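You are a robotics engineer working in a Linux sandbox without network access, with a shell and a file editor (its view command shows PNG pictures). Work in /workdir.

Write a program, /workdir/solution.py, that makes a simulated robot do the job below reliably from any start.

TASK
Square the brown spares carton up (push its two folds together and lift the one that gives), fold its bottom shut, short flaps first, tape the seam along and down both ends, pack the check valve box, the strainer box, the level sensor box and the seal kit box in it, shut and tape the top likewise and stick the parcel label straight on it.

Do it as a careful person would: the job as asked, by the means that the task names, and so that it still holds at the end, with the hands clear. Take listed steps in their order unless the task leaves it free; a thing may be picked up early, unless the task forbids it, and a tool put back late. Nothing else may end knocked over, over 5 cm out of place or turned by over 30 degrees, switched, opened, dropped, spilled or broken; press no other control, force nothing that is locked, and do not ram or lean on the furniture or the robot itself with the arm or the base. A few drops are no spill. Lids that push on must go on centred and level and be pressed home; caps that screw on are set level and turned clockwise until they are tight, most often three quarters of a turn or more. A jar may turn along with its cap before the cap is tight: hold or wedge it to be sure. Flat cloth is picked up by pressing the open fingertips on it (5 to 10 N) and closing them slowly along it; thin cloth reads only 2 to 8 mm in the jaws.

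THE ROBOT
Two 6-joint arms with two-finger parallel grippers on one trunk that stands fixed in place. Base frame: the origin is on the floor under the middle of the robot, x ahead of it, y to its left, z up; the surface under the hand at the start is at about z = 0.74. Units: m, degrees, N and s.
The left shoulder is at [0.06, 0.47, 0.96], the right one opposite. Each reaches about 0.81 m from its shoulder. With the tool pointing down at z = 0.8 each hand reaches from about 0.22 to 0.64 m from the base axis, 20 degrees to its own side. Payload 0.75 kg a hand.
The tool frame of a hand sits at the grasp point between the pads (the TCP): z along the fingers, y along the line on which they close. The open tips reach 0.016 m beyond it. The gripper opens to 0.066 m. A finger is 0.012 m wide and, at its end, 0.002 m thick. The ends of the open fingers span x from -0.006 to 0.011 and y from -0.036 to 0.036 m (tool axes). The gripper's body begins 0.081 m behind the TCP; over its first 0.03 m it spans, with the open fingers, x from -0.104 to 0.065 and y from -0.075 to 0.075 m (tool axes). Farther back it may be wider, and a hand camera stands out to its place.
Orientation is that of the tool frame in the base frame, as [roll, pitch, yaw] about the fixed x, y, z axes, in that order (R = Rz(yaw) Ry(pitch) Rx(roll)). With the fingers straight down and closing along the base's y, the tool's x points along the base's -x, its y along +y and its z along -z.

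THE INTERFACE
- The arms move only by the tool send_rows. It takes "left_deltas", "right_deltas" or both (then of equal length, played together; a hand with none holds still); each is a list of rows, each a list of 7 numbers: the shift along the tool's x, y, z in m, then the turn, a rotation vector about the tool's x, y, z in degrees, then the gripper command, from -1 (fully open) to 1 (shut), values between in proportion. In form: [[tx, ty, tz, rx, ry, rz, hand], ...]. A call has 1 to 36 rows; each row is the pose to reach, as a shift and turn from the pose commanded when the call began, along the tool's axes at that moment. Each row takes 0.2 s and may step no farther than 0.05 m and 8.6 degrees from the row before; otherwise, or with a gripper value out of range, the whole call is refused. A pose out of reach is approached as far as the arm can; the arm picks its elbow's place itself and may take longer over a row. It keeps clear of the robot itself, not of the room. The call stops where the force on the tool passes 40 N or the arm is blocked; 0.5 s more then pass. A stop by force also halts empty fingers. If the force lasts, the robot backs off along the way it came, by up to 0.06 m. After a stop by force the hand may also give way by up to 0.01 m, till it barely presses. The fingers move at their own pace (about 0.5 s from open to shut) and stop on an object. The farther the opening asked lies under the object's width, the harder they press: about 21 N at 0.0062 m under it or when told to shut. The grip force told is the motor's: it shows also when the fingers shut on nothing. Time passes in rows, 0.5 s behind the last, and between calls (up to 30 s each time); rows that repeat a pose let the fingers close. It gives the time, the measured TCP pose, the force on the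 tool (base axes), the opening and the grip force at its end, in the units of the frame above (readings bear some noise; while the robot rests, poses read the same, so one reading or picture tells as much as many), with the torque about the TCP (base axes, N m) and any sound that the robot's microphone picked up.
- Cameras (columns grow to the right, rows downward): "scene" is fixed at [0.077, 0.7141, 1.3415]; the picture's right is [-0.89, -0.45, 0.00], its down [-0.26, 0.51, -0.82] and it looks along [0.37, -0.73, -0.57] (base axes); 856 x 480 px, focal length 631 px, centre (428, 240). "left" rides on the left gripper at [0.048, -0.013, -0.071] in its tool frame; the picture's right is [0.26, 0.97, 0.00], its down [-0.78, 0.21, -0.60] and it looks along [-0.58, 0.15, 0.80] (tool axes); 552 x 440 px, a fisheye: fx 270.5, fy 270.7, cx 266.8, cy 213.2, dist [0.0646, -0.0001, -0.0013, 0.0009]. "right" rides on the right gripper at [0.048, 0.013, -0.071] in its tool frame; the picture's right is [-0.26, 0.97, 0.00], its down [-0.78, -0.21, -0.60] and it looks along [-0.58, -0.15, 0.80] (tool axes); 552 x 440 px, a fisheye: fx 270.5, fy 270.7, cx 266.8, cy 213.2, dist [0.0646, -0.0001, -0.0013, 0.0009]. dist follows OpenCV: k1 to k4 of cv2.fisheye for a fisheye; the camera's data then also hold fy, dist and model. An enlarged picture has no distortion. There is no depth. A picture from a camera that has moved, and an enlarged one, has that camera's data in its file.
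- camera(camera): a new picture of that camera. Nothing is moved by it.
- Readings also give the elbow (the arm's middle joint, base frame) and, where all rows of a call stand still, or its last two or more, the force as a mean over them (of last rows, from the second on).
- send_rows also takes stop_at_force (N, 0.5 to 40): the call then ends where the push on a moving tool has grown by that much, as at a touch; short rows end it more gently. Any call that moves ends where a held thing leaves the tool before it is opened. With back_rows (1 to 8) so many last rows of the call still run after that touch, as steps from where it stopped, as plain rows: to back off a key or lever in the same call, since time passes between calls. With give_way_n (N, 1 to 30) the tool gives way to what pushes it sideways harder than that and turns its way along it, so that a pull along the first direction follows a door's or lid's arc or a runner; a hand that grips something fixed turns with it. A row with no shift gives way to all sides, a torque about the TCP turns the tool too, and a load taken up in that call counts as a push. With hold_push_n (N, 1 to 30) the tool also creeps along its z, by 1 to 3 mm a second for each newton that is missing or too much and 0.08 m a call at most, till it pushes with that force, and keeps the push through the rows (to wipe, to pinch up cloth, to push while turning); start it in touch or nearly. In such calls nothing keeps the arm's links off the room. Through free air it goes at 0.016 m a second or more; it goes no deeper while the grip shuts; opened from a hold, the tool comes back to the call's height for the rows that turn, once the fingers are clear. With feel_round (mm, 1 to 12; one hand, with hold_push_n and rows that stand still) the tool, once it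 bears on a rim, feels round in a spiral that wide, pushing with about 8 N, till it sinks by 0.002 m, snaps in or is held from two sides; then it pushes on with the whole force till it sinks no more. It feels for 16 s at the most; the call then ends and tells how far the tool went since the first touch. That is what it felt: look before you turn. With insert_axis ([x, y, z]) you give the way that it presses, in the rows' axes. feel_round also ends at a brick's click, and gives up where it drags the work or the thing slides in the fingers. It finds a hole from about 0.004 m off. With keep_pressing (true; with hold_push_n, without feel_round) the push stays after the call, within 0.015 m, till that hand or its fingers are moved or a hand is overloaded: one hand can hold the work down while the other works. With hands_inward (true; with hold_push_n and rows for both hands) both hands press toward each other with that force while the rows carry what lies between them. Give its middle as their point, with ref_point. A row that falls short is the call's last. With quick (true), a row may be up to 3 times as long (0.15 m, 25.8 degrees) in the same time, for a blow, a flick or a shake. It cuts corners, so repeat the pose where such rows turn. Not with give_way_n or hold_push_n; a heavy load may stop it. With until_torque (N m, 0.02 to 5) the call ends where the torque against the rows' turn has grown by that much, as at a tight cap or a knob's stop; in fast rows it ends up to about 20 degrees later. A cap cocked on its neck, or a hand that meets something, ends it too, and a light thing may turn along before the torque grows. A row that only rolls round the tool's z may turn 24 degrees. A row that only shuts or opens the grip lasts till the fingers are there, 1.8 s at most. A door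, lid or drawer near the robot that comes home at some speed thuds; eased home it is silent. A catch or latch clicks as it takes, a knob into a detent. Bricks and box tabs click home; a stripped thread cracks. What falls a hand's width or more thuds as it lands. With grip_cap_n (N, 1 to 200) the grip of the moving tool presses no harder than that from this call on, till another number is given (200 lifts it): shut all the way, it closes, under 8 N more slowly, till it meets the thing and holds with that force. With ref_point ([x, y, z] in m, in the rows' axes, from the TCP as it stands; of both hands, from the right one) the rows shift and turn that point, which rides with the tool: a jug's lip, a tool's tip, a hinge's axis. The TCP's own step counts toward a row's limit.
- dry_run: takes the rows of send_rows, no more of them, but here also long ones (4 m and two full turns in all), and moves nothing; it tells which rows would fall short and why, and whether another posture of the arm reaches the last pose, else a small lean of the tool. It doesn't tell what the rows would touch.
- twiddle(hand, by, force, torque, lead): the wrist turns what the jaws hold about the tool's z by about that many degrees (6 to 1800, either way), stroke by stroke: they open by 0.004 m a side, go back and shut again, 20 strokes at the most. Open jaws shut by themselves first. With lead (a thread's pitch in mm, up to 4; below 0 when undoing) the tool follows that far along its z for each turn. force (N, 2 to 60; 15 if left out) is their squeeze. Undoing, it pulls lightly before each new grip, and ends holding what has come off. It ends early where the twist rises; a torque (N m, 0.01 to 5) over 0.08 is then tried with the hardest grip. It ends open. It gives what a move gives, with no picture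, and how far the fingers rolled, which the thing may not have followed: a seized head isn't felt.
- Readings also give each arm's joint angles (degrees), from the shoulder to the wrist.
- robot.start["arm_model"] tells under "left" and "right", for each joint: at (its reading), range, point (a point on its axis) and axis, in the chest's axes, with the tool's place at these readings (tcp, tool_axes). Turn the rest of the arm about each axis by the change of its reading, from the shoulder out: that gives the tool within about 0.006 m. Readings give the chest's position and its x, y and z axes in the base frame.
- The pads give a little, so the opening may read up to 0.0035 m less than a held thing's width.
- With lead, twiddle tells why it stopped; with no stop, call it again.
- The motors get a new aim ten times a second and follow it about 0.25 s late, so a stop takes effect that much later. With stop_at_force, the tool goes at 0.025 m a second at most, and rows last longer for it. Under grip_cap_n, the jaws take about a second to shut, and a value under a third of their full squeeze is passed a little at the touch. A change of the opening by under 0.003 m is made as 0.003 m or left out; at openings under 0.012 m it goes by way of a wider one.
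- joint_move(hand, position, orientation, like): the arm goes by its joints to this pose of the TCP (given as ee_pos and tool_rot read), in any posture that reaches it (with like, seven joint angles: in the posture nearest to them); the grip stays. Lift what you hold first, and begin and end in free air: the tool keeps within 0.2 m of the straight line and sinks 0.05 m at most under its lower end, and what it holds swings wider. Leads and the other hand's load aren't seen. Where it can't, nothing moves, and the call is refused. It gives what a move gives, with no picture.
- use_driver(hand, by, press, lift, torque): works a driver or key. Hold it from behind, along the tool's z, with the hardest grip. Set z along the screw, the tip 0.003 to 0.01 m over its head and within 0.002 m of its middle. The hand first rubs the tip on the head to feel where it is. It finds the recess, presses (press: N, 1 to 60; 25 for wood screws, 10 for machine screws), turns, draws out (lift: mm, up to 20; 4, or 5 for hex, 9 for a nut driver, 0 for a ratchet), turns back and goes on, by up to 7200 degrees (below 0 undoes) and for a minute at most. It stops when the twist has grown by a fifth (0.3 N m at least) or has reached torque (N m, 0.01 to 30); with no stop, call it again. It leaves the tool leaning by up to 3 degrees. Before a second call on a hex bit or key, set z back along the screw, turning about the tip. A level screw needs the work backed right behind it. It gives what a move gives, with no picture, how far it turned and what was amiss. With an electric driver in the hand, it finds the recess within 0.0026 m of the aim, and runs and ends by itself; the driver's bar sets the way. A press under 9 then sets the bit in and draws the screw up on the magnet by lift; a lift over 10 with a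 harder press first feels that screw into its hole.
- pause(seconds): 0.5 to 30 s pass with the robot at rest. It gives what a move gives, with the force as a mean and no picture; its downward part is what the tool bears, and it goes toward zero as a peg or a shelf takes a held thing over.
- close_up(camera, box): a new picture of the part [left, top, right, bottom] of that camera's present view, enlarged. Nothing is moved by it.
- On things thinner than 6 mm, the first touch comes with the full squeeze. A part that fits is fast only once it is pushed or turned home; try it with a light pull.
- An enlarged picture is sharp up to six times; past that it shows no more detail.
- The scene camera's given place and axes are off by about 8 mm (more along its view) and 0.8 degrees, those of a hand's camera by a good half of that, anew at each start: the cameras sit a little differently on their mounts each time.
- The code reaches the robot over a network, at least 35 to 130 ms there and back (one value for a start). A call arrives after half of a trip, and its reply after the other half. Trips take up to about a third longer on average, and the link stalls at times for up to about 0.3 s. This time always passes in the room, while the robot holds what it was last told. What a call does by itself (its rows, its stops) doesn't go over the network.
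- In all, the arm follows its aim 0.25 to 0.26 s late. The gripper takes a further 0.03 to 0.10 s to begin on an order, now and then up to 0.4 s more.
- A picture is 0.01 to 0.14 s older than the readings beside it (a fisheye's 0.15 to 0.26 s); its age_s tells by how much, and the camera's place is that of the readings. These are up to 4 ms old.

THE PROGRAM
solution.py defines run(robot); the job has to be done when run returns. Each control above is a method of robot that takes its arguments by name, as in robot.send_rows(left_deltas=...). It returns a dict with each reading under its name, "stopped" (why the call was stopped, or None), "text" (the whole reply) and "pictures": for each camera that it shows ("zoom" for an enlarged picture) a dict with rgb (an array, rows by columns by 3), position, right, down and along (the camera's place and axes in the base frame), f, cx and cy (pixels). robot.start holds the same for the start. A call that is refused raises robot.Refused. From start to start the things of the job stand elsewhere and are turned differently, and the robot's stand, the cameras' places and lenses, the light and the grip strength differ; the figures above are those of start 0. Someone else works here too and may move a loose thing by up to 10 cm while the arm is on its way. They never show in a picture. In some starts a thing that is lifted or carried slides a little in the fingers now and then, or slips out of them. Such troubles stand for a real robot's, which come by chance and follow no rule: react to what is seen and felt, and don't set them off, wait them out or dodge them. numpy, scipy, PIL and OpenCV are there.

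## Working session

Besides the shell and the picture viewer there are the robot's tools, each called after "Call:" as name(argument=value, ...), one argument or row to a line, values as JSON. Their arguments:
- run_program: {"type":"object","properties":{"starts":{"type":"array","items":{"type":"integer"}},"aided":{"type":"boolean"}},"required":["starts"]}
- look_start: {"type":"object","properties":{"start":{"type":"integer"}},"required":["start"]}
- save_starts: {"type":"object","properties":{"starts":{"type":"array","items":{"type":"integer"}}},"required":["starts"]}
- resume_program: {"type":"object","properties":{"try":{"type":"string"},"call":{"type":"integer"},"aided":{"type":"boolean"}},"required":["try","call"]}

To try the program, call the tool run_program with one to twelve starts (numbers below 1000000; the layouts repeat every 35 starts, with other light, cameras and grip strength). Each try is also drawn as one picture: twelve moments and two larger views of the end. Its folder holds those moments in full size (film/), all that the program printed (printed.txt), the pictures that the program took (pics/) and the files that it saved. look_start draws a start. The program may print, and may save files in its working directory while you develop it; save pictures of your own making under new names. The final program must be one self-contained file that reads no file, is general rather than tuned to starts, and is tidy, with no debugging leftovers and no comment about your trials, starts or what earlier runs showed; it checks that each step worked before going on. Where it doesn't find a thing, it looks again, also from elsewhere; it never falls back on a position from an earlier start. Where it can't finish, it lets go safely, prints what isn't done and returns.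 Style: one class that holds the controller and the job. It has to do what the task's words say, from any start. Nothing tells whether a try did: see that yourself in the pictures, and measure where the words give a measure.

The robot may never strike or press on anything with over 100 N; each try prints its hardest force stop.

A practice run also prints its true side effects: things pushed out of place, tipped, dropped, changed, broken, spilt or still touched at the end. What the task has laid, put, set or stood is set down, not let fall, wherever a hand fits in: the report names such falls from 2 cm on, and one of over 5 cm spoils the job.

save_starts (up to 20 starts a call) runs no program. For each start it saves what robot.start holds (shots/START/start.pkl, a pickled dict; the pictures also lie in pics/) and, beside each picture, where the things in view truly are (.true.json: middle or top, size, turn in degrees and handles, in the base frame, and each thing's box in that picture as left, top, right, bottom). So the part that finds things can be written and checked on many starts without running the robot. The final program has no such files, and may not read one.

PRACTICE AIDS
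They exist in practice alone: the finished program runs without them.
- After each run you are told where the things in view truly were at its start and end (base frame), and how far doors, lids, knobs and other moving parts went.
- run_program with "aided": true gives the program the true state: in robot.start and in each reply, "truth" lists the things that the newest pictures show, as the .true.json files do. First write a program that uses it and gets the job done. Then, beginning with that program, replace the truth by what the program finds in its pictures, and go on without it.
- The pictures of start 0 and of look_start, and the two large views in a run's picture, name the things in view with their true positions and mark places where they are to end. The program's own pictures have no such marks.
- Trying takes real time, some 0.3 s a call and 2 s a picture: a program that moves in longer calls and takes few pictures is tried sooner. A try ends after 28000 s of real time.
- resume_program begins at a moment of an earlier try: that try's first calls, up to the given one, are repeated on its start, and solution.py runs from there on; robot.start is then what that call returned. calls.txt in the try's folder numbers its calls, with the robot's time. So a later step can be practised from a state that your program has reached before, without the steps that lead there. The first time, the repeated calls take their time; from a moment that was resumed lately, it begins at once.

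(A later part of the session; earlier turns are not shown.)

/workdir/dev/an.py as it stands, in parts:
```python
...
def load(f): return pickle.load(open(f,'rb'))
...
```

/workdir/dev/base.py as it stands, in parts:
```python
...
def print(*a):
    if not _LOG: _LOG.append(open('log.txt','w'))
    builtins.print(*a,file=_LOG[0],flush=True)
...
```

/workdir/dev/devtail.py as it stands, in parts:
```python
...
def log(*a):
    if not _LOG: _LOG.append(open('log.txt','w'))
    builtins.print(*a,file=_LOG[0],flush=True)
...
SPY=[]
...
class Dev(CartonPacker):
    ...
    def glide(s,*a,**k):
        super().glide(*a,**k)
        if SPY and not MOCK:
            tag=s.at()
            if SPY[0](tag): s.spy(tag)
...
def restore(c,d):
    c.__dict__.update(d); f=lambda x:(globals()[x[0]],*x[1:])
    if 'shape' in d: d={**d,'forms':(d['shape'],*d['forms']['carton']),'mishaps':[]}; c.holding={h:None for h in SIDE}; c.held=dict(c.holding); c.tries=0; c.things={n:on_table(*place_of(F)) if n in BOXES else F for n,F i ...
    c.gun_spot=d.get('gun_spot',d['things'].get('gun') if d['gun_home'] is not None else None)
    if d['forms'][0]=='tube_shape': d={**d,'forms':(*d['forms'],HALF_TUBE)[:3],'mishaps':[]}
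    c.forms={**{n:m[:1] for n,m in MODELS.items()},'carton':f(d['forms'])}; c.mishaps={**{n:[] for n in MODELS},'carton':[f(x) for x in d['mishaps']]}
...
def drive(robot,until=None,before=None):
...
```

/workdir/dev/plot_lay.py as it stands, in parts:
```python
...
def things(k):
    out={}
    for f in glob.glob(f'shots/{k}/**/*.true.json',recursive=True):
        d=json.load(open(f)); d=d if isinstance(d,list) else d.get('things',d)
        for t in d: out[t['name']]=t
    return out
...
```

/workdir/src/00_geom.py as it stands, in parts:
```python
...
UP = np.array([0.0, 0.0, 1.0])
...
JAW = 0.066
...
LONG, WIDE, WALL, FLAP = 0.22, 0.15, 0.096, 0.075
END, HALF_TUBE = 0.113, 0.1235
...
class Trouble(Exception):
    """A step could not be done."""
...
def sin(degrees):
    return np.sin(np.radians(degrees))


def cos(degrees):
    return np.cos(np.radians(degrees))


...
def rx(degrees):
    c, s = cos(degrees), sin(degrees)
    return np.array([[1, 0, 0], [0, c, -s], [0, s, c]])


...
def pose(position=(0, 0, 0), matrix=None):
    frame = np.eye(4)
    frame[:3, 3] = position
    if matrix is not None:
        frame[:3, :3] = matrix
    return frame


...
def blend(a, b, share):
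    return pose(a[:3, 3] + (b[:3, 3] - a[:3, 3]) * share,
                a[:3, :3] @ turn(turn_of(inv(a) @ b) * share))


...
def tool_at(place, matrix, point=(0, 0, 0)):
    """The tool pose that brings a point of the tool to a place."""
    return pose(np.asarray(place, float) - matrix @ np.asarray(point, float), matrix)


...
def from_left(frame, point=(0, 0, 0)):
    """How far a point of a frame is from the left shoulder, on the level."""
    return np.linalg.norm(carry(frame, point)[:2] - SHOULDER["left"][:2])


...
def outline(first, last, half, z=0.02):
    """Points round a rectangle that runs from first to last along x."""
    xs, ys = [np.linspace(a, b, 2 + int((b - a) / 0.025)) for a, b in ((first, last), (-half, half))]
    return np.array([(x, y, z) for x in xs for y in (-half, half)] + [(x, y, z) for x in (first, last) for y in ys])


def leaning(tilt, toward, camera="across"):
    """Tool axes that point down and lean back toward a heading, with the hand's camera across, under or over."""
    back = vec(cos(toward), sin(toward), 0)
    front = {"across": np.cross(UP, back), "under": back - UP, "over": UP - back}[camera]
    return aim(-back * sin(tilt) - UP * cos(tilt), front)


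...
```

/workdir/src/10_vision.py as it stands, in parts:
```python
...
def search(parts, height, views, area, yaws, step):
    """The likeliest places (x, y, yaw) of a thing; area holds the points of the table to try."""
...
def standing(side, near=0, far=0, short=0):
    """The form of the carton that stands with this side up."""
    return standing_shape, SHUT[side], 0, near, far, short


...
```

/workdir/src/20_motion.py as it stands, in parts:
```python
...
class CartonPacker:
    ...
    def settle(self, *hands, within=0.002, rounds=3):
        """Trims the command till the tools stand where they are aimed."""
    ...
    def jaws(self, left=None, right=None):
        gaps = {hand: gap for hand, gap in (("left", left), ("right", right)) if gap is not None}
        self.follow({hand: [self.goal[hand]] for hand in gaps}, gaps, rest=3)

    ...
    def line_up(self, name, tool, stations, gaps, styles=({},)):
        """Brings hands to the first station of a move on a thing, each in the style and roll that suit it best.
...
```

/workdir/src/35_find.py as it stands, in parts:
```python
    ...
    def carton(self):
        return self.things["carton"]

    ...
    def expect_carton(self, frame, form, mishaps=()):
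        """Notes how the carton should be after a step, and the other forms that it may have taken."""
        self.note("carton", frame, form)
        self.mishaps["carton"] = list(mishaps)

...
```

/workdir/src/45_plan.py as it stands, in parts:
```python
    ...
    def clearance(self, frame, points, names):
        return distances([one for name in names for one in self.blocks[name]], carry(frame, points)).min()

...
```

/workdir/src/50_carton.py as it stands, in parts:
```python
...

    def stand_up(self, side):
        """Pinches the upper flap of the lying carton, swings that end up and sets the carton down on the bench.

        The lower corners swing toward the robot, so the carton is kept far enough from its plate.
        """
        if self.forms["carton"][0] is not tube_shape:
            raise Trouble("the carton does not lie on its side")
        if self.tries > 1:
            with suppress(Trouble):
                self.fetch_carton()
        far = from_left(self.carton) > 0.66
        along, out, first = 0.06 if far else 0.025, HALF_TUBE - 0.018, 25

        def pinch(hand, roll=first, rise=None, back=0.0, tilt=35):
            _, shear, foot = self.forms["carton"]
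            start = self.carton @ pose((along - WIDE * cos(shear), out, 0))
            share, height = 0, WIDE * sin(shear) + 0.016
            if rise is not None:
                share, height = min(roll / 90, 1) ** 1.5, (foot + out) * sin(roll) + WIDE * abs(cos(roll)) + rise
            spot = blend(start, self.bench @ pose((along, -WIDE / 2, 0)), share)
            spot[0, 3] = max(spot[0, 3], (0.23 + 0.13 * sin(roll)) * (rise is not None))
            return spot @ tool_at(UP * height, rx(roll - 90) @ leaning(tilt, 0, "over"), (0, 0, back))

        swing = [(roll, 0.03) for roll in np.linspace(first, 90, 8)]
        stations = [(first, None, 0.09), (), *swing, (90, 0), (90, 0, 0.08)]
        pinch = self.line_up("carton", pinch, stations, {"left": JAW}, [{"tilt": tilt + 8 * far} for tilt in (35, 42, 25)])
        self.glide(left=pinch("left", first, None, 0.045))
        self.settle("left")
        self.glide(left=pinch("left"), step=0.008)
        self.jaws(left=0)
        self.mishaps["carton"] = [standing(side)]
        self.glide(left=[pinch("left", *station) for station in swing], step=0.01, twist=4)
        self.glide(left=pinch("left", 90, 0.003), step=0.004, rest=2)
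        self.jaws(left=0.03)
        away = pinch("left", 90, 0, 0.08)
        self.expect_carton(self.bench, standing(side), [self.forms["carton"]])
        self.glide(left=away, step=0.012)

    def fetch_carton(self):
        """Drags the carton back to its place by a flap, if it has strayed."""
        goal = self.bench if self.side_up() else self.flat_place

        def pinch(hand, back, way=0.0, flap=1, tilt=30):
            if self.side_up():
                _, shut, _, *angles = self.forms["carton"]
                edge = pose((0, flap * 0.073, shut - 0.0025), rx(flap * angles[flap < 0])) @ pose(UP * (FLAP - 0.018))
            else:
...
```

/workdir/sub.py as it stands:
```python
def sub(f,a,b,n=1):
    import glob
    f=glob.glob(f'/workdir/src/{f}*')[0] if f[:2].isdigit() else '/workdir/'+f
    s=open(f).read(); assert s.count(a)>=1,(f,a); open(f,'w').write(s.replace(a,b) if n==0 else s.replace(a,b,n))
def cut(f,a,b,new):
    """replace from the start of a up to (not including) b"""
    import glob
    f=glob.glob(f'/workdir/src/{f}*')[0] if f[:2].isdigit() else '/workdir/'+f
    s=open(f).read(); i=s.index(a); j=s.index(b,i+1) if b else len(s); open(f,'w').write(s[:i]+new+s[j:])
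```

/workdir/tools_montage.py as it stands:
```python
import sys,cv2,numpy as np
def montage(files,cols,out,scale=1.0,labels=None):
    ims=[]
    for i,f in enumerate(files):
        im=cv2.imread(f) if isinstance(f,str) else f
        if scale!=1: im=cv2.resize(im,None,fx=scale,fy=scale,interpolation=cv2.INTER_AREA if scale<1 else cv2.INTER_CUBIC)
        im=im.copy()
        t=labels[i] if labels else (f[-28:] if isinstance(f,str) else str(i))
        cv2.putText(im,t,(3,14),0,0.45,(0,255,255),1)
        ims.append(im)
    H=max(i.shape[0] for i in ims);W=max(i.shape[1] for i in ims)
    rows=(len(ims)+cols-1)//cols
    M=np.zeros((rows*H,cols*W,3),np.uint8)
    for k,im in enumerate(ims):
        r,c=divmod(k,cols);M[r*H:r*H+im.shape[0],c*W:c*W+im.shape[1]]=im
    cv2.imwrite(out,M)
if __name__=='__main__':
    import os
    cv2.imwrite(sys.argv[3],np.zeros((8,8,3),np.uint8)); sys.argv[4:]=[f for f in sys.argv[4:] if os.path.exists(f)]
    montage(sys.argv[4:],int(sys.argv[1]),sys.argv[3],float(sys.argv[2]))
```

View /workdir/tmp/m.png

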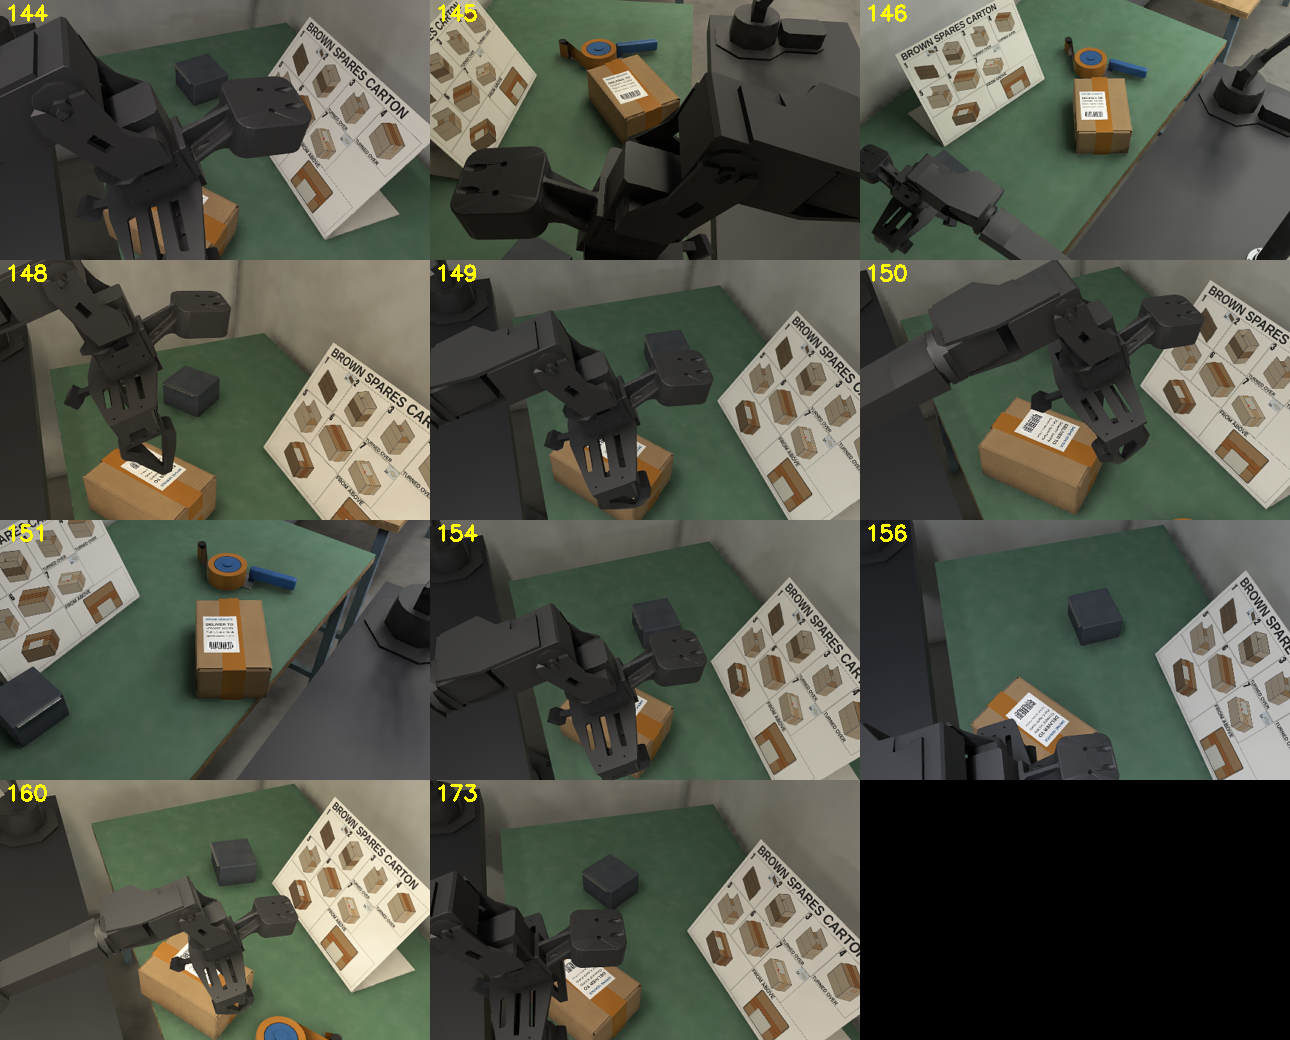

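```bash
cd /workdir; cat src/65_label.py; python3 - <<'E'
import cv2
im=cv2.imread("runs/071_start151/film.png"); print(im.shape)
cv2.imwrite("tmp/m.png", im[590:])
E
tail -3 runs/071_start151/log.txt; cat runs/071_start151/printed.txt | tail -3
```

```text
    # ---- the label

    def peel_label(self):
        """Peels the label off its feeder by the free end."""

        def pinch(hand, back=0.0, rise=0.0, swing=0):
            return self.things["label"] @ tool_at((LABEL[1] / 2 - 0.017 + back, 0, rise), leaning(70, swing), (0, 0, TIP))

        way = [(0.06, 0.05), (0.035,), (), (0, 0.02), (0.02, 0.09)]
        pinch = self.line_up("label", pinch, way, {"left": 0.022}, [{"swing": swing} for swing in (0, -20, -40)])
        self.glide(left=pinch("left", *way[1]), step=0.012)
        self.settle("left")
        self.glide(left=pinch("left"), step=0.005)
        self.settle("left")
        self.jaws(left=0)
        self.glide(left=[pinch("left", *station) for station in way[3:]], step=0.005)
        self.hold("left", "peeled label", inv(self.things["label"]) @ pinch("left"),
                  [(-LABEL[1] / 2, y, z) for y in (-0.038, 0.038) for z in (-0.06, 0.02)])

    def stick_label(self):
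        """Lays the label on the carton along the seam, pins it down, lets go of it and presses it on."""
        if not self.holding["left"]:
            self.park("right")
            self.peel_label()
        spot = self.carton @ pose((*LABEL_SPOT, SHUT["top"]))

        def pinch(rise, back=0.0):
            return spot @ pose((back, 0, rise)) @ self.held["left"]

        def fingers(x, y, z):
            return spot @ tool_at((x, y, z), leaning(8, 90, "under"), (0.002, 0, TIP))

        def dab(x, y, force):
            self.glide(right=fingers(x, y, 0.012), pushes={"right": np.zeros(3)})
            self.glide(right=fingers(x, y, 0), step=0.004, pushes={"right": -UP * force})

        self.approach("left", [pinch(0.1), pinch(0)])
        self.glide(left=pinch(0.06), step=0.01)
        self.settle("left")
        self.glide(left=pinch(0.025), step=0.005)
        self.glide(left=pinch(0.007), step=0.004)
        self.settle("left")
        self.unload("left")
        self.approach("right", [fingers(-0.008, 0, 0.08), fingers(-0.008, 0, 0)], gap=0.03)
        self.glide(right=fingers(-0.008, 0, 0.03))
        self.settle("right")
        dab(-0.008, 0, 12)
        self.jaws(left=0.008)
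        self.glide(left=[pinch(0.006, 0.03), pinch(0.01, 0.06)], step=0.004)
        self.glide(left=pinch(0.08, 0.1))
        for x, y in ((0.031, 0), (0.031, 0.023), (-0.031, 0.023), (-0.031, -0.023), (0.031, -0.023)):
            self.back_off("right", UP * 0.015)
            dab(x, y, 7)
        self.back_off("right", UP * 0.06)

    def is_labelled(self):
        """Whether the label lies on the carton's top. Tells if it is askew, as that cannot be mended."""
        if self.holding["left"]:
            return False
        views = self.inspect("carton", *SIDE)

        def label(x, y, yaw):
            return placed(self.carton @ pose((x, y, SHUT["top"]), rz(yaw)), label_shape())

        values, met, _ = fit(label, (*LABEL_SPOT, 0), (0.02, 0.02, 8), views, (24, 12, 6, 3))
        if met > 0.4 and abs(values[2]) > 7:
            print(f"Not done as asked: the label is askew by {abs(values[2]):.0f} degrees.")
        return met > 0.4
(1000, 1280, 3)
 [526] gun ins 70 mv 2,-3,-2
 [528] gun ins 68 mv 0,2,0
== tidy tries 1 call 528 t 1239 wall 1405
Trouble: the check valve is no longer where it was.
```

View /workdir/tmp/m.png

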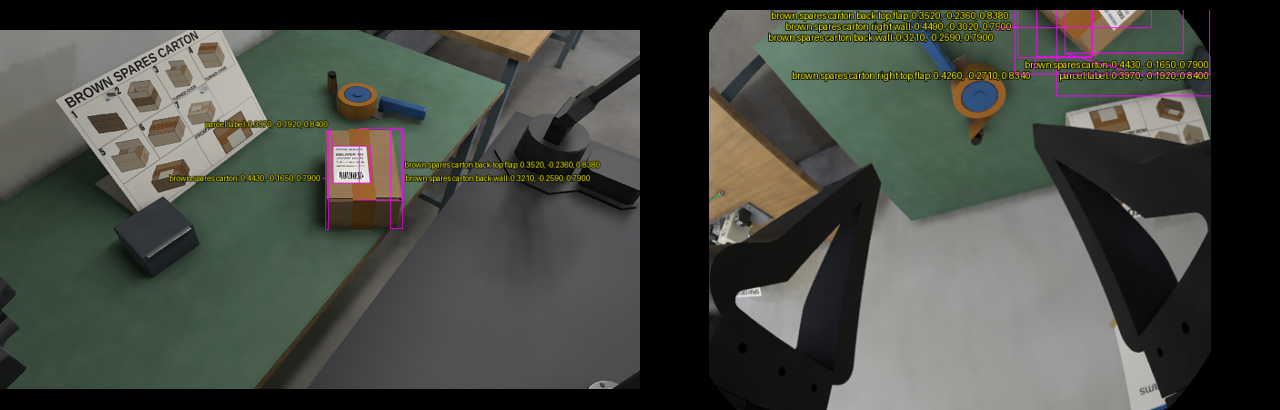

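```bash
cd /workdir; grep -n "LABEL_SPOT\|^LABEL" src/*.py | head -3; python3 - <<'E'
import cv2
im=cv2.imread("runs/071_start146/film/"+sorted(__import__('os').listdir("runs/071_start146/film"))[-1]); print(im.shape)
c=im[50:270,190:480]
cv2.imwrite("tmp/m.png", cv2.resize(c,None,fx=4,fy=4,interpolation=cv2.INTER_CUBIC))
E
cat dev/devtail.py | head -120
```

```text
src/00_geom.py:48:LABEL, LABEL_HEIGHT, LABEL_SPOT = (0.076, 0.114), 0.075, (0.004, -0.024)
src/65_label.py:26:        spot = self.carton @ pose((*LABEL_SPOT, SHUT["top"]))
src/65_label.py:66:        values, met, _ = fit(label, (*LABEL_SPOT, 0), (0.02, 0.02, 8), views, (24, 12, 6, 3))
(400, 640, 3)


# ======== development only
import time,signal,pickle,builtins,base64,zlib,traceback,sys,os
np.set_printoptions(precision=4, suppress=True, linewidth=200)
_T0=time.time(); _LOG=[]; MOCK=bool(os.environ.get('MOCKRUN'))
def log(*a):
    if not _LOG: _LOG.append(open('log.txt','w'))
    builtins.print(*a,file=_LOG[0],flush=True)
def keep(name,obj): pickle.dump(obj,open(name+'.pkl','wb'))
TN={'carton':('brown spares carton',180),'label':('parcel label',-90),'gun':('blue tape gun',0),'leaflet':('carton leaflet',90),**{n:(n+' box',0) for n in BOXES}}
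SPY=[]
def mm(v): return ','.join(f'{1000*x:.0f}' for x in v)
def angles(T):
    g=lambda n:(f"{T['brown spares carton '+n]['now']:.0f}" if 'brown spares carton '+n in T else '.')
    return f"w{g('left wall') if g('left wall')!='.' else g('right wall')} "+' '.join(e[0].upper()+'/'.join(g(f'{s} {e} flap') for s in('front','back','left','right')) for e in('bottom','top'))
def true_frame(c,name,T):
    t=T.get(TN[name][0])
    if not t or name not in c.things: return None
    F=c.things[name]
    if name=='carton' and c.forms[name][0] is standing_shape:
        yaw=yaw_of(F)+wrap(t['yaw']-yaw_of(F),180); b=T.get('brown spares carton back wall'); y=rz(yaw)[:,1]
        m=(np.array(t['centre'])+b['centre'])/2 if b else np.array(t['centre'])-y*.075*np.sign((np.array(t['centre'])-F[:3,3])@y)
        return on_table(*m[:2],yaw)
    return on_table(*t['centre'][:2],t['yaw']+TN[name][1],MODELS[name][1])@pose((-.0965*(name=='leaflet'),0,0))
class Dev(CartonPacker):
    n=0; seen={}; limit=5000; T={}; scores=[]; short=0
    def call(s,name,**kw):
        if time.time()-_T0>s.limit: raise SystemExit('watchdog')
        signal.alarm(400)
        r=super().call(name,**kw); s.n+=1
        if name in('send_rows','joint_move'): s.T={}
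        if name in('camera','close_up'): s.T={**s.T,**{t['name']:t for t in r.get('truth') or []}}
        for k in r:
            if 'out of reach' in k: log(' SHORT',s.n,s.at(),k[:5],str(r[k])[:90])
        if r.get('stopped'): log(' STOP',s.n,s.at(),r['stopped'][:110])
        if r.get('heard'):
            w=str(r['heard']).replace(',',' ').split(); log(' ~',s.n,s.at(),' '.join(f'{w.count(x)}{x}' for x in dict.fromkeys(w)))
        return r
    def at(s):
        f=sys._getframe(1)
        while f.f_back and f.f_code.co_name in('call','send','follow','glide','both','roll','back_off','travel','approach','settle','jaws','anchor','bite','dab','<lambda>','close_in','line_up','follow'): f=f.f_back
        return f'{f.f_code.co_name[:8]}{f.f_lineno-f.f_code.co_firstlineno}'
    def look(s,hand):
        v=super().look(hand); v['n']=s.n; v['T']=s.T; return v
    def judge(s,*a):
        r=super().judge(*a); s.scores.append(r); return r
    def follow(s,paths,*a,**k):
        if MOCK:
            for h,p in paths.items():
                x=strain(np.array(p)); B=[s.body(h,q,s.gap[h]) for q in p[::-3]]; tag=s.at().rstrip("0123456789")
                if x>5 and tag not in('overview','varied_v'): s.seen[f'{h[0]} strain {tag}']=max(round(x),s.seen.get(f'{h[0]} strain {tag}',0))
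                for n,b in s.blocks.items():
                    r=min((distances(b,P)-t).min() for P,t in B)
                    if r<.002 and n not in('table','carton') and not(tag[:4] in('take','drag','put_') and n in(*BOXES,'gun')) and not(tag[:5] in('stick','peel_') and n=='label') and not(tag[:4] in('shut','swiv') and n=='gun'):
                        w=f'{h[0]} {n[:5]} {tag}'; s.seen[w]=min(round(1000*r),s.seen.get(w,9))
        return super().follow(paths,*a,**k)
    def bare(s):
        d={k:v for k,v in s.__dict__.items() if k not in('robot','reading','scores')}
        d['forms']=(s.forms['carton'][0].__name__,*s.forms['carton'][1:]); d['mishaps']=[(f[0].__name__,*f[1:]) for f in s.mishaps['carton']]
        return {**d,'reading':{k:v for k,v in s.reading.items() if k not in('pictures','truth','text')}}
    def recognise(s,name,views,anywhere=False,least=None):
        s.scores=[]; old=s.things.get(name); T={}
        for v in views: T.update(v['T'])
        if not MOCK: keep(f'r{s.n:04d}{name[:4]}',(s.bare(),name,[{k:x for k,x in v.items() if k not in('tints','shown')} for v in views]))
        if MOCK:
            if old is None:
                s.things[name]=pose(); s.note(name,true_frame(s,name,T))
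            return True
        ok=super().recognise(name,views,anywhere,least); F=true_frame(s,name,T); o=''
        if ok and old is not None: e=inv(old)@s.things[name]; o+=f' mv {mm(e[:2,3])},{yaw_of(e):.0f}'
        if ok and F is not None: e=inv(F)@s.things[name]; o+=f' err {mm(e[:3,3])},{wrap(yaw_of(e),180):.0f}'
        if name=='carton' and s.forms[name][1:]: o+=f" form {np.round(s.forms[name][1:][-4:][:1+3*(s.forms[name][0] is standing_shape)]).astype(int).tolist()} {angles(T)}"
        log(f" [{s.n}] {name[:5]} {sys._getframe(1).f_code.co_name[:3]} {'/'.join(f'{100*r[0]:.0f}' for r in s.scores)}{'' if ok else ' NO'}{o}")
        return ok
    def glide(s,*a,**k):
        super().glide(*a,**k)
        if SPY and not MOCK:
            tag=s.at()
            if SPY[0](tag): s.spy(tag)
    def spy(s,tag):
        p=s.scene; X=carry(inv(camera_pose(p)),s.where('right')[:3,3]-UP*.08 if tag[:4]=='swiv' else carry(s.carton,(0,0,.1))); u=X[:2]/X[2]*p['f']+(p['cx'],p['cy']); w=int(np.clip(.3*p['f']/X[2],72,400)); h=int(w*.56)
        x=int(np.clip(u[0],w,856-w)); y=int(np.clip(u[1],h,480-h)); r=s.call('close_up',camera='scene',box=[x-w,y-h,x+w,y+h]); t=s.T.get('brown spares carton')
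        log(f'  <{s.n}>',tag,' '.join(f"{h[0]}e {mm((s.where(h)-s.aimed(h))[:3,3]@s.carton[:3,:3])}" for h in SIDE),t and f"C {mm(carry(inv(s.carton),t['centre']))} y{wrap(t['yaw']-yaw_of(s.carton),180):.0f} t{t['tilt']}",angles(s.T),s.roller() if tag[:4]=='tape' else s.gunlog() if tag[:4]=='swiv' else '',f"o{1000*s.opening('left'):.0f}" if tag[:4]=='stan' else '')
    def gunlog(s):
        t=s.T.get('blue tape gun'); return t and f"GUN {mm(t['centre'])} y{t['yaw']} t{t['tilt']} tcp {mm(s.where('right')[:3,3])} o{1000*s.opening('right'):.0f}"
    def roller(s):
        t=s.T.get('blue tape gun')
        if not t or not s.load['right'] or 'handles' not in t: return ''
        G=s.where('right')@inv(s.held['right']); a=carry(G,(-.0935,-.017,0))-G[:3,3]; b=np.array(t['handles'][0])-t['centre']
        R=Rotation.align_vectors([b],[a])[0].as_matrix()@G[:3,:3]; P=np.array(t['centre'])+R@ROLLER; F=true_frame(s,'carton',s.T) if 'brown spares carton' in s.T else s.carton
        return f"ROLL true {mm(carry(inv(F),P))} thought {mm(carry(inv(s.carton)@G,ROLLER))}"
    def plan_places(s):
        super().plan_places(); log(' places',[(*F[:2,3].round(2).tolist(),round(yaw_of(F))) for F in(s.carton,s.flat_place,s.bench)],'edge',round(.4-s.inside(vec(.4,-.2,TABLE)[None]),3))
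    def check_held_gun(s):
        old=s.held['right']
        if MOCK: return
        keep(f'r{s.n+1:04d}held',(s.bare(),'held',[]))
        super().check_held_gun(); t=s.T.get('blue tape gun'); o=''
        if t and 'handles' in t: G=s.where('right')@inv(s.held['right']); o=f"err c {mm(G[:3,3]-t['centre'])} h {mm(carry(G,(-.0935,-.017,0))-t['handles'][0])}"
        log(f' [{s.n}] held',mm(s.held['right'][:3,3]),turn_of(inv(old)@s.held['right']).round(1),'roller mv',mm(carry(inv(s.held['right']),ROLLER)-carry(inv(old),ROLLER)),o)
    def tape_seen(s,views,points):
        r=super().tape_seen(views,points); MOCK or log(f' [{s.n}] tape {r:.2f}'); return r if not MOCK else 1-(sys._getframe(1).f_code.co_name=='is_upright')
    def in_carton(s,name,views):
        if MOCK: return True
        keep(f'r{s.n:04d}in',(s.bare(),name,[{k:x for k,x in v.items() if k not in('tints','shown')} for v in views]))
        r=super().in_carton(name,views); log(f' [{s.n}] in {name[:5]} {r}'); return r
    def lag(s,*h):
        r=super().lag(*h); f=sys._getframe(1).f_code.co_name
        if f!='settle' and not MOCK and (f!='travel' or r>.015): log(f' lag {f[:6]} {1000*r:.0f}')
        return r*(f=='settle' or not MOCK)
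    def check_hold(s):
        if MOCK: return
        log(f' hold {1000*np.linalg.norm(np.subtract(*(carry(s.where(h),(0,0,TIP)) for h in SIDE))):.0f}'); super().check_hold()
    def is_labelled(s): return MOCK or super().is_labelled()
    def let_go(s):
        e=sys.exc_info()
        if MOCK and e[1]: raise e[1]
        if e[1]: log(' TROUBLE',s.n,str(e[1])[:70],[f'{f.name[:8]}{f.lineno}' for f in traceback.extract_tb(e[2])][1:4])
        super().let_go()
```

View /workdir/tmp/m.png

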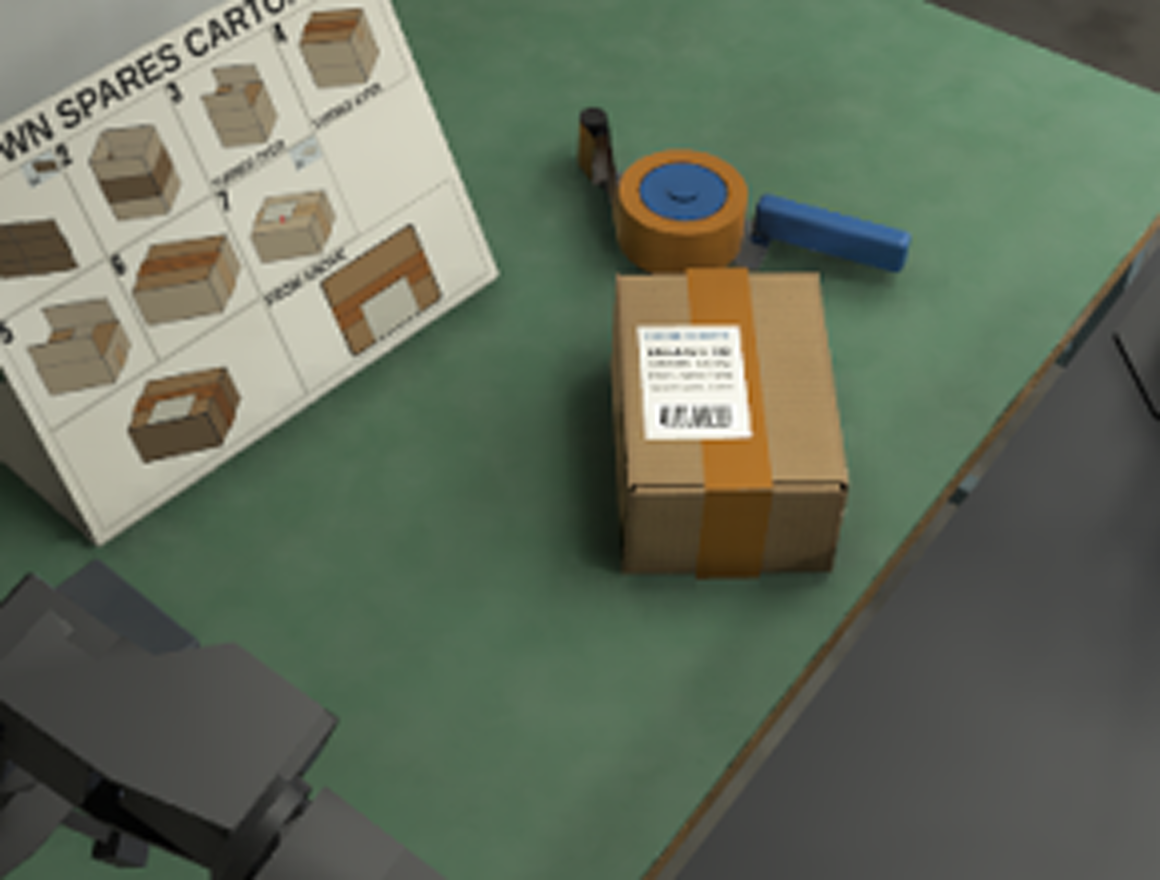

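```bash
cd /workdir; for r in runs/069_start* runs/071_start*; do echo -n "${r: -3}: "; grep -B1 "^== stand " $r/log.txt | head -1 | cut -c1-70 | tr '\n' ' '; grep " places" $r/log.txt | head -1; done; grep -n "def outline" -A8 src/00_geom.py; cat dev/an.py | head -40; cat mockall
```

```text
105:  [149] carto ins 70 mv 4,2,-0 form [0, 0, 0, 1] w. B./././. T./././.  places [(0.31, -0.12, 105), (0.33, -0.09, 93), (0.34, -0.0, 100)] edge 0.179
106:  [249] carto ins 73 mv -1,0,0 form [1, 0, -1, 1] w. B./././. T./././.  places [(0.38, -0.07, 115), (0.36, -0.06, 100), (0.36, -0.05, 93)] edge 0.268
107:  [148] carto ins 57 mv -6,-1,1 form [1, 0, -1, 0] w. B./././. T./././.  places [(0.37, -0.16, 113), (0.36, -0.06, 93), (0.36, -0.02, 100)] edge 0.268
108:  [125] carto ins 70 mv -1,0,0 form [1, 0, -1, 1] w. B./././. T./././.  places [(0.39, -0.03, 118), (0.33, -0.05, 93), (0.34, -0.05, 93)] edge 0.261
112:  [119] carto ins 60 mv -7,2,-0 form [1, 0, -2, 0] w. B./././. T./././.  places [(0.4, -0.07, 107), (0.38, -0.08, 93), (0.36, -0.05, 100)] edge 0.269
116:  [142] carto ins 61 mv 1,-0,1 form [0, -1, 0, 0] w. B./././. T./././.  places [(0.36, -0.05, 101), (0.38, -0.09, 93), (0.36, -0.05, 100)] edge 0.264
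121:  [159] carto ins 68 mv -1,1,1 form [1, 0, -1, 0] w. B./././. T./././.  places [(0.37, -0.12, 84), (0.36, -0.09, 93), (0.36, -0.05, 100)] edge 0.22
123:  places [(0.33, -0.2, 91), (0.3, -0.2, 93), (0.3, -0.06, 100)] edge 0.212
126:  [137] carto ins 74 mv 0,1,0 form [1, -1, -1, 1] w. B./././. T./././.  places [(0.48, -0.05, 89), (0.33, -0.05, 93), (0.34, -0.0, 100)] edge 0.217
132:  [118] carto ins 59 mv 2,1,-0 form [1, 0, -3, 0] w. B./././. T./././.  places [(0.45, -0.11, 75), (0.32, -0.09, 93), (0.32, -0.06, 100)] edge 0.215
136:  [151] carto ins 64 mv 4,-3,1 form [7, 0, 0, 0] w. B./././. T./././.  places [(0.41, -0.18, 90), (0.36, -0.09, 93), (0.36, -0.05, 100)] edge 0.22
138:  [159] carto ins 64 mv 0,-2,1 form [1, -1, -1, 0] w. B./././. T./././.  places [(0.4, -0.14, 81), (0.32, -0.09, 100), (0.36, -0.05, 100)] edge 0.22
144:  [133] carto ins 55 mv 1,1,0 form [1, -1, -2, 0] w. B./././. T./././.  places [(0.5, -0.11, 69), (0.36, -0.08, 93), (0.38, -0.03, 100)] edge 0.267
145:  [123] carto ins 69 mv -3,1,0 form [1, -1, -1, 1] w. B./././. T./././.  places [(0.41, -0.1, 122), (0.34, -0.06, 86), (0.33, -0.0, 100)] edge 0.22
146:  [124] carto ins 75 mv 0,-1,0 form [1, -2, 0, 1] w. B./././. T./././.  places [(0.39, -0.12, 124), (0.33, -0.08, 86), (0.33, -0.06, 100)] edge 0.228
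148:  [119] carto ins 69 mv -2,0,0 form [0, -2, -2, 1] w. B./././. T./././.  places [(0.44, -0.1, 75), (0.36, -0.09, 93), (0.36, -0.05, 100)] edge 0.22
149:  [140] carto ins 57 mv 2,0,0 form [0, -1, 0, 0] w. B./././. T./././.  places [(0.38, -0.14, 79), (0.36, -0.09, 86), (0.38, -0.03, 100)] edge 0.22
150:  [136] carto ins 68 mv -4,2,-0 form [1, -1, 1, 0] w. B./././. T./././.  places [(0.41, -0.16, 93), (0.38, -0.09, 93), (0.36, -0.05, 100)] edge 0.22
151:  [151] carto ins 73 mv -7,-1,1 form [1, 0, 0, 0] w. B./././. T./././.  places [(0.36, -0.05, 101), (0.38, -0.09, 93), (0.36, -0.05, 100)] edge 0.263
154:  [140] carto ins 66 mv -4,1,0 form [2, 0, -1, 0] w. B./././. T./././.  places [(0.42, -0.18, 92), (0.38, -0.09, 93), (0.36, -0.05, 100)] edge 0.228
156:  [334] carto ins 64 mv -5,2,0 form [1, 0, -1, 0] w. B./././. T./././.  places [(0.37, -0.12, 84), (0.36, -0.09, 93), (0.36, -0.05, 100)] edge 0.22
158:  places [(0.33, -0.2, 90), (0.3, -0.2, 93), (0.3, -0.06, 100)] edge 0.22
160:  [128] carto ins 79 mv 8,-2,0 form [6, 1, -1, 1] w. B./././. T./././.  places [(0.39, -0.1, 116), (0.36, -0.06, 93), (0.34, -0.05, 93)] edge 0.27
173:  [154] carto ins 70 mv -1,4,0 form [0, 0, -1, 0] w. B./././. T./././.  places [(0.4, -0.14, 81), (0.32, -0.09, 100), (0.36, -0.05, 100)] edge 0.22
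178:def outline(first, last, half, z=0.02):
179-    """Points round a rectangle that runs from first to last along x."""
180-    xs, ys = [np.linspace(a, b, 2 + int((b - a) / 0.025)) for a, b in ((first, last), (-half, half))]
181-    return np.array([(x, y, z) for x in xs for y in (-half, half)] + [(x, y, z) for x in (first, last) for y in ys])
182-
183-
184-def leaning(tilt, toward, camera="across"):
185-    """Tool axes that point down and lean back toward a heading, with the hand's camera across, under or over."""
186-    back = vec(cos(toward), sin(toward), 0)
import sys,os,glob
sys.path.insert(0,'/workdir'); os.chdir('/workdir')
exec(''.join(open(f).read() for f in sorted(glob.glob('src/*.py')) if '99_' not in f)+open('dev/devtail.py').read()+open('dev/consts.py').read())
from tools_montage import montage
cv2.imwrite('tmp/m.png',np.zeros((8,8,3),np.uint8))
def load(f): return pickle.load(open(f,'rb'))
exec(open('pm').read().split("if __name__")[0].split('\n',2)[2])
def state(f):
    d,name,views=load(f); c=Dev.__new__(Dev); restore(c,d); F=files(f.split('/')[-2]); out=[]
    for v in views:
        v=dict(v); v['rgb']=cv2.imread(F[v['n']])[...,::-1]; v['tints']=tints_of(v['rgb'])-c.table_tint[v['hand']]; out.append(c.posed(v))
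    return c,name,out
def truth(views):
    T={}
    for v in views: T.update(v['T'])
    return T
#!/bin/bash
# ./mockall "0 2 4" "8 11"
cd /workdir; export OMP_NUM_THREADS=1; ./mk dev/z1.py
timeout 550 python3 dev/mock.py $1 > tmp/o1.txt & M=1 timeout 550 python3 dev/mock.py $2 > tmp/o2.txt; wait
cat tmp/o1.txt tmp/o2.txt | cut -c1-220; cat tmp/mock/log.txt tmp/mock1/log.txt | tr '\n' ' ' | sed 's/START/\n/g; s/  */ /g' | cut -c1-500
```

```bash
cd /workdir; cat > tmp/a4.py <<'E'
exec(open('dev/an.py').read())
for r in sorted(glob.glob('runs/069_start*')+glob.glob('runs/071_start*')):
    L=open(r+'/log.txt').read()
    import re
    n=int(re.search(r'== square tries \d+ call (\d+)',L).group(1))
    f=[f for f in sorted(glob.glob(r+'/r0*cart.pkl')) if int(f.split('/')[-1][1:5])>n][0]
    d,name,views=load(f); c=Dev.__new__(Dev); restore(c,d)
    o=[c.clearance(blend(c.carton,c.bench,s),outline(0,0.115,HALF_TUBE),("label",)) for s in (0,0.25,0.5,0.75,1)]
    print(r[-3:],int(r[-3:])%35,np.round(o,3),c.carton[:2,3],c.things['label'][:2,3])
E
OMP_NUM_THREADS=1 timeout 200 python3 tmp/a4.py
```

```text
105 0 [0.098 0.079 0.063 0.048 0.032] [ 0.3327 -0.1108] [0.5422 0.1466]
106 1 [0.124 0.12  0.117 0.113 0.11 ] [ 0.3624 -0.0711] [0.6055 0.1871]
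107 2 [0.128 0.116 0.107 0.1   0.097] [ 0.362  -0.0817] [0.6069 0.1781]
108 3 [0.192 0.187 0.182 0.177 0.173] [ 0.3376 -0.0682] [0.5986 0.2699]
112 7 [0.085 0.078 0.075 0.076 0.081] [ 0.3786 -0.0941] [0.6022 0.1296]
116 11 [0.124 0.115 0.107 0.098 0.093] [ 0.3752 -0.106 ] [0.598  0.1687]
121 16 [0.068 0.062 0.063 0.064 0.064] [ 0.3606 -0.116 ] [0.5887 0.085 ]
123 18 [ 0.109  0.07   0.031 -0.002 -0.003] [ 0.3045 -0.2357] [0.4486 0.0596]
126 21 [0.096 0.081 0.068 0.059 0.054] [ 0.3365 -0.0621] [0.5559 0.181 ]
132 27 [0.057 0.049 0.04  0.037 0.04 ] [ 0.3304 -0.0986] [0.5113 0.1188]
136 31 [0.037 0.028 0.03  0.032 0.032] [ 0.3625 -0.1114] [0.5585 0.0773]
138 33 [0.051 0.035 0.02  0.006 0.006] [ 0.3205 -0.1094] [0.4946 0.1172]
144 4 [0.151 0.134 0.118 0.103 0.089] [ 0.3587 -0.0887] [0.5782 0.2183]
145 5 [0.201 0.182 0.164 0.147 0.131] [ 0.3479 -0.0746] [0.4836 0.3148]
146 6 [0.185 0.176 0.169 0.164 0.159] [ 0.3305 -0.0913] [0.5795 0.2335]
148 8 [0.062 0.057 0.051 0.046 0.041] [ 0.3623 -0.0971] [0.5644 0.11  ]
149 9 [0.122 0.102 0.087 0.079 0.079] [ 0.3613 -0.1105] [0.6151 0.1331]
150 10 [0.083 0.074 0.07  0.065 0.062] [ 0.3795 -0.1102] [0.584  0.1269]
151 11 [0.116 0.111 0.103 0.096 0.092] [ 0.3746 -0.0962] [0.5978 0.1684]
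154 14 [0.032 0.029 0.037 0.043 0.049] [ 0.3821 -0.1165] [0.5801 0.0619]
156 16 [0.07  0.064 0.065 0.066 0.066] [ 0.3574 -0.1132] [0.5902 0.0857]
158 18 [ 0.085  0.052  0.019  0.004 -0.001] [ 0.3053 -0.2095] [0.4511 0.0592]
160 20 [0.114 0.112 0.11  0.108 0.106] [ 0.3657 -0.0754] [0.5968 0.1782]
173 33 [0.052 0.036 0.02  0.005 0.005] [ 0.3209 -0.1114] [0.4962 0.1145]
```

```bash
cd /workdir; rm -rf old/src_1130; cp -r src old/src_1130; cat > tmp/e32.py <<'E'
from sub import *
cut('50','''    def stand_up(self, side):''','''    def fetch_carton(self):''','''    def stand_up(self, side):
        """Pinches the upper flap of the lying carton, swings that end up and sets the carton down on the bench.

        The carton hangs with its foot outward. If the feeder is near, it is swung higher and turned on till it hangs plumb.
        """
        if self.forms["carton"][0] is not tube_shape:
            raise Trouble("the carton does not lie on its side")
        if self.tries > 1:
            with suppress(Trouble):
                self.fetch_carton()
        far = from_left(self.carton) > 0.66
        near = side == "bottom" and self.clearance(self.bench, outline(0, END, HALF_TUBE), ("label",)) < 0.015
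        along, out, first = 0.06 if far else 0.025, HALF_TUBE - 0.018, 25

        def pinch(hand, roll=first, rise=None, back=0.0, tilt=35):
            _, shear, foot = self.forms["carton"]
            start = self.carton @ pose((along - WIDE * cos(shear), out, 0))
            share, height = 0, WIDE * sin(shear) + 0.016
            if rise is not None:
                share, height = (roll / 90) ** 1.5, (foot + out) * sin(roll) + WIDE * cos(roll) + rise
            spot = blend(start, self.bench @ pose((along, -WIDE / 2 - 0.01 * near, 0)), share)
            axes = rx(roll - 90 + 12 * near * share) @ leaning(tilt, 0, "over")
            return spot @ tool_at(UP * height, axes, (0, 0, back))

        swing = [(roll, 0.03 + 0.085 * near) for roll in np.linspace(first, 90, 8)]
        stations = [(first, None, 0.09), (), *swing, (90, 0), (90, 0, 0.08)]
        pinch = self.line_up("carton", pinch, stations, {"left": JAW}, [{"tilt": tilt + 8 * far} for tilt in (35, 42, 25)])
        self.glide(left=pinch("left", first, None, 0.045))
        self.settle("left")
        self.glide(left=pinch("left"), step=0.008)
        self.jaws(left=0)
        self.mishaps["carton"] = [standing(side)]
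        self.glide(left=[pinch("left", *station) for station in swing], step=0.01, twist=4)
        self.glide(left=pinch("left", 90, 0.003), step=0.004, rest=2)
        self.jaws(left=0.03)
        away = pinch("left", 90, 0, 0.08)
        self.expect_carton(self.bench, standing(side), [self.forms["carton"]])
        self.glide(left=away, step=0.012)

''')
E
PYTHONPATH=. python3 tmp/e32.py; ./mockall "18" "33"; sed -n '/^def restore/,$p' dev/devtail.py; cat mk; ls dev/z*.py; cat dev/z2.py
```

```text
18 ok t=1158
33 ok t=1209

 18 places [(0.33, -0.2, 90), (0.3, -0.2, 93), (0.3, -0.06, 100)] edge 0.22 square {r gun square_u: 1} tapet {r stand tape_sea: -4} 
 33 places [(0.4, -0.14, 81), (0.32, -0.09, 100), (0.36, -0.05, 100)] edge 0.22 tapet {r stand tape_sea: -4} 
def restore(c,d):
    c.__dict__.update(d); f=lambda x:(globals()[x[0]],*x[1:])
    if 'shape' in d: d={**d,'forms':(d['shape'],*d['forms']['carton']),'mishaps':[]}; c.holding={h:None for h in SIDE}; c.held=dict(c.holding); c.tries=0; c.things={n:on_table(*place_of(F)) if n in BOXES else F for n,F in c.things.items()}
    c.gun_spot=d.get('gun_spot',d['things'].get('gun') if d['gun_home'] is not None else None)
    if d['forms'][0]=='tube_shape': d={**d,'forms':(*d['forms'],HALF_TUBE)[:3],'mishaps':[]}
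    c.forms={**{n:m[:1] for n,m in MODELS.items()},'carton':f(d['forms'])}; c.mishaps={**{n:[] for n in MODELS},'carton':[f(x) for x in d['mishaps']]}
def begin(robot):
    signal.alarm(400); c=Dev.__new__(Dev)
    if STATE:
        restore(c,pickle.loads(zlib.decompress(base64.b64decode(STATE)))); c.robot=robot; c.reading={**c.reading,**robot.start}
    else:
        c.__init__(robot); c.scene={k:v for k,v in robot.start['pictures']['scene'].items() if k!='rgb'}
    return c
NAMES='survey square stand shortsb tapeb aside lay upright splay pack shortst tapet label tidy'.split()
def drive(robot,until=None,before=None):
    c=begin(robot); steps=list(zip(NAMES,c.steps()))
    try:
        for name,(_,step,check) in steps[NAMES.index(FROM)+1 if FROM else 0:]:
            if before: before(c,name)
            if not c.attempt(step,check): raise RuntimeError('gave up')
            c.mark(name)
            if name==until: return c
        for h in SIDE: c.park(h)
    except Exception as e:
        if MOCK: raise
        log('FAILED',name,repr(e),[f'{f.name}{f.lineno}' for f in traceback.extract_tb(sys.exc_info()[2])][1:]); c.mark('failed')
    return c
#!/usr/bin/env python3
# ./mk dev/exp.py [run state]  -> dev solution.py ;  ./mk final -> clean solution.py
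import sys,glob,pickle,base64,zlib,os
os.chdir('/workdir')
src=''.join(open(f).read() for f in sorted(glob.glob('src/*.py')) if sys.argv[1]=='final' or '99_' not in f)
if sys.argv[1]!='final':
    st=''
    if len(sys.argv)>2:
        raw=open(f'runs/{sys.argv[2]}/state_{sys.argv[3]}.pkl','rb').read(); st=base64.b64encode(zlib.compress(raw)).decode(); print('resume call',pickle.loads(raw)['n'])
    src+=open('dev/devtail.py').read()+open('dev/consts.py').read()+open('dev/truthful.py').read()+f'STATE={st!r}\nFROM={(sys.argv[3] if st else None)!r}\n'+open(sys.argv[1]).read()
compile(src,'solution.py','exec'); open('solution.py','w').write(src)
dev/z1.py
dev/z2.py
dev/z3.py
dev/z4.py
dev/z5.py
dev/z6.py
dev/z7.py
import copy
def run(robot):
    c=begin(robot); steps=dict(c.steps()); side=os.environ['SIDE']
    for n in('survey','room','square','stand','shortsb'): steps[n]()
    if side=='top': c.expect_carton(c.bench,standing_shape,.1,0,-40,-43,83)
    d=copy.deepcopy(c.bare()); r=copy.deepcopy((robot.q,robot.cmd)); F=Dev.follow; W={}
    def follow(s,paths,*a,**k):
        for h,p in paths.items(): x=strain(np.array(p)); W[h]=max(W.get(h,(0,'')),(round(x,1),s.at()))
        return F(s,paths,*a,**k)
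    Dev.follow=follow
    for x in(.365,.39,.41,.435):
      for y in ((-.16,-.18,-.2,-.22) if side=='bottom' else (-.19,-.21,-.23)):
        o=f'{x} {y}'
        for yaw in(122,129,136):
            restore(c,copy.deepcopy(d)); robot.q,robot.cmd=copy.deepcopy(r); c.tape_place=on_table(x,y,yaw); W.clear()
            try:
                c.fold_longs(side); c.tape(side); c.turn_upright() if side=='bottom' else c.label(); o+=' | '+' '.join(f'{a} {b}' for a,b in W.values())
            except Trouble as e: o+=' | X '+str(e)[4:9]+[f'{f.name}' for f in traceback.extract_tb(sys.exc_info()[2])][2]
        builtins.print(o,flush=True)
```

```bash
cd /workdir; cat > tmp/e33.py <<'E'
from sub import *
sub('50','''            axes = rx(roll - 90 + 12''','''            spot[0, 3] = max(spot[0, 3], (0.23 + 0.13 * sin(roll)) * (rise is not None))
            axes = rx(roll - 90 + 12''')
sub('50','''        The carton hangs with its foot outward. If the feeder is near, it is swung higher and turned on till it hangs plumb.
''','''        It is kept clear of the robot's plate. Near the feeder it is swung higher, and turned on till it hangs plumb.
''')
E
PYTHONPATH=. python3 tmp/e33.py; ./mockall "18" "33"; cat > dev/z8.py <<'E'
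def run(robot):
    SPY.append(lambda tag: tag[:4]=='stan')
    drive(robot,'upright')
E
./mk dev/z8.py 071_start158 square
```

```text
18 ok t=1158
33 ok t=1208

 18 places [(0.33, -0.2, 90), (0.3, -0.2, 93), (0.3, -0.06, 100)] edge 0.22 square {r gun square_u: 1} tapet {r stand tape_sea: -4} 
 33 places [(0.4, -0.14, 81), (0.32, -0.09, 100), (0.36, -0.05, 100)] edge 0.22 tapet {r stand tape_sea: -4} 
resume call 112
```

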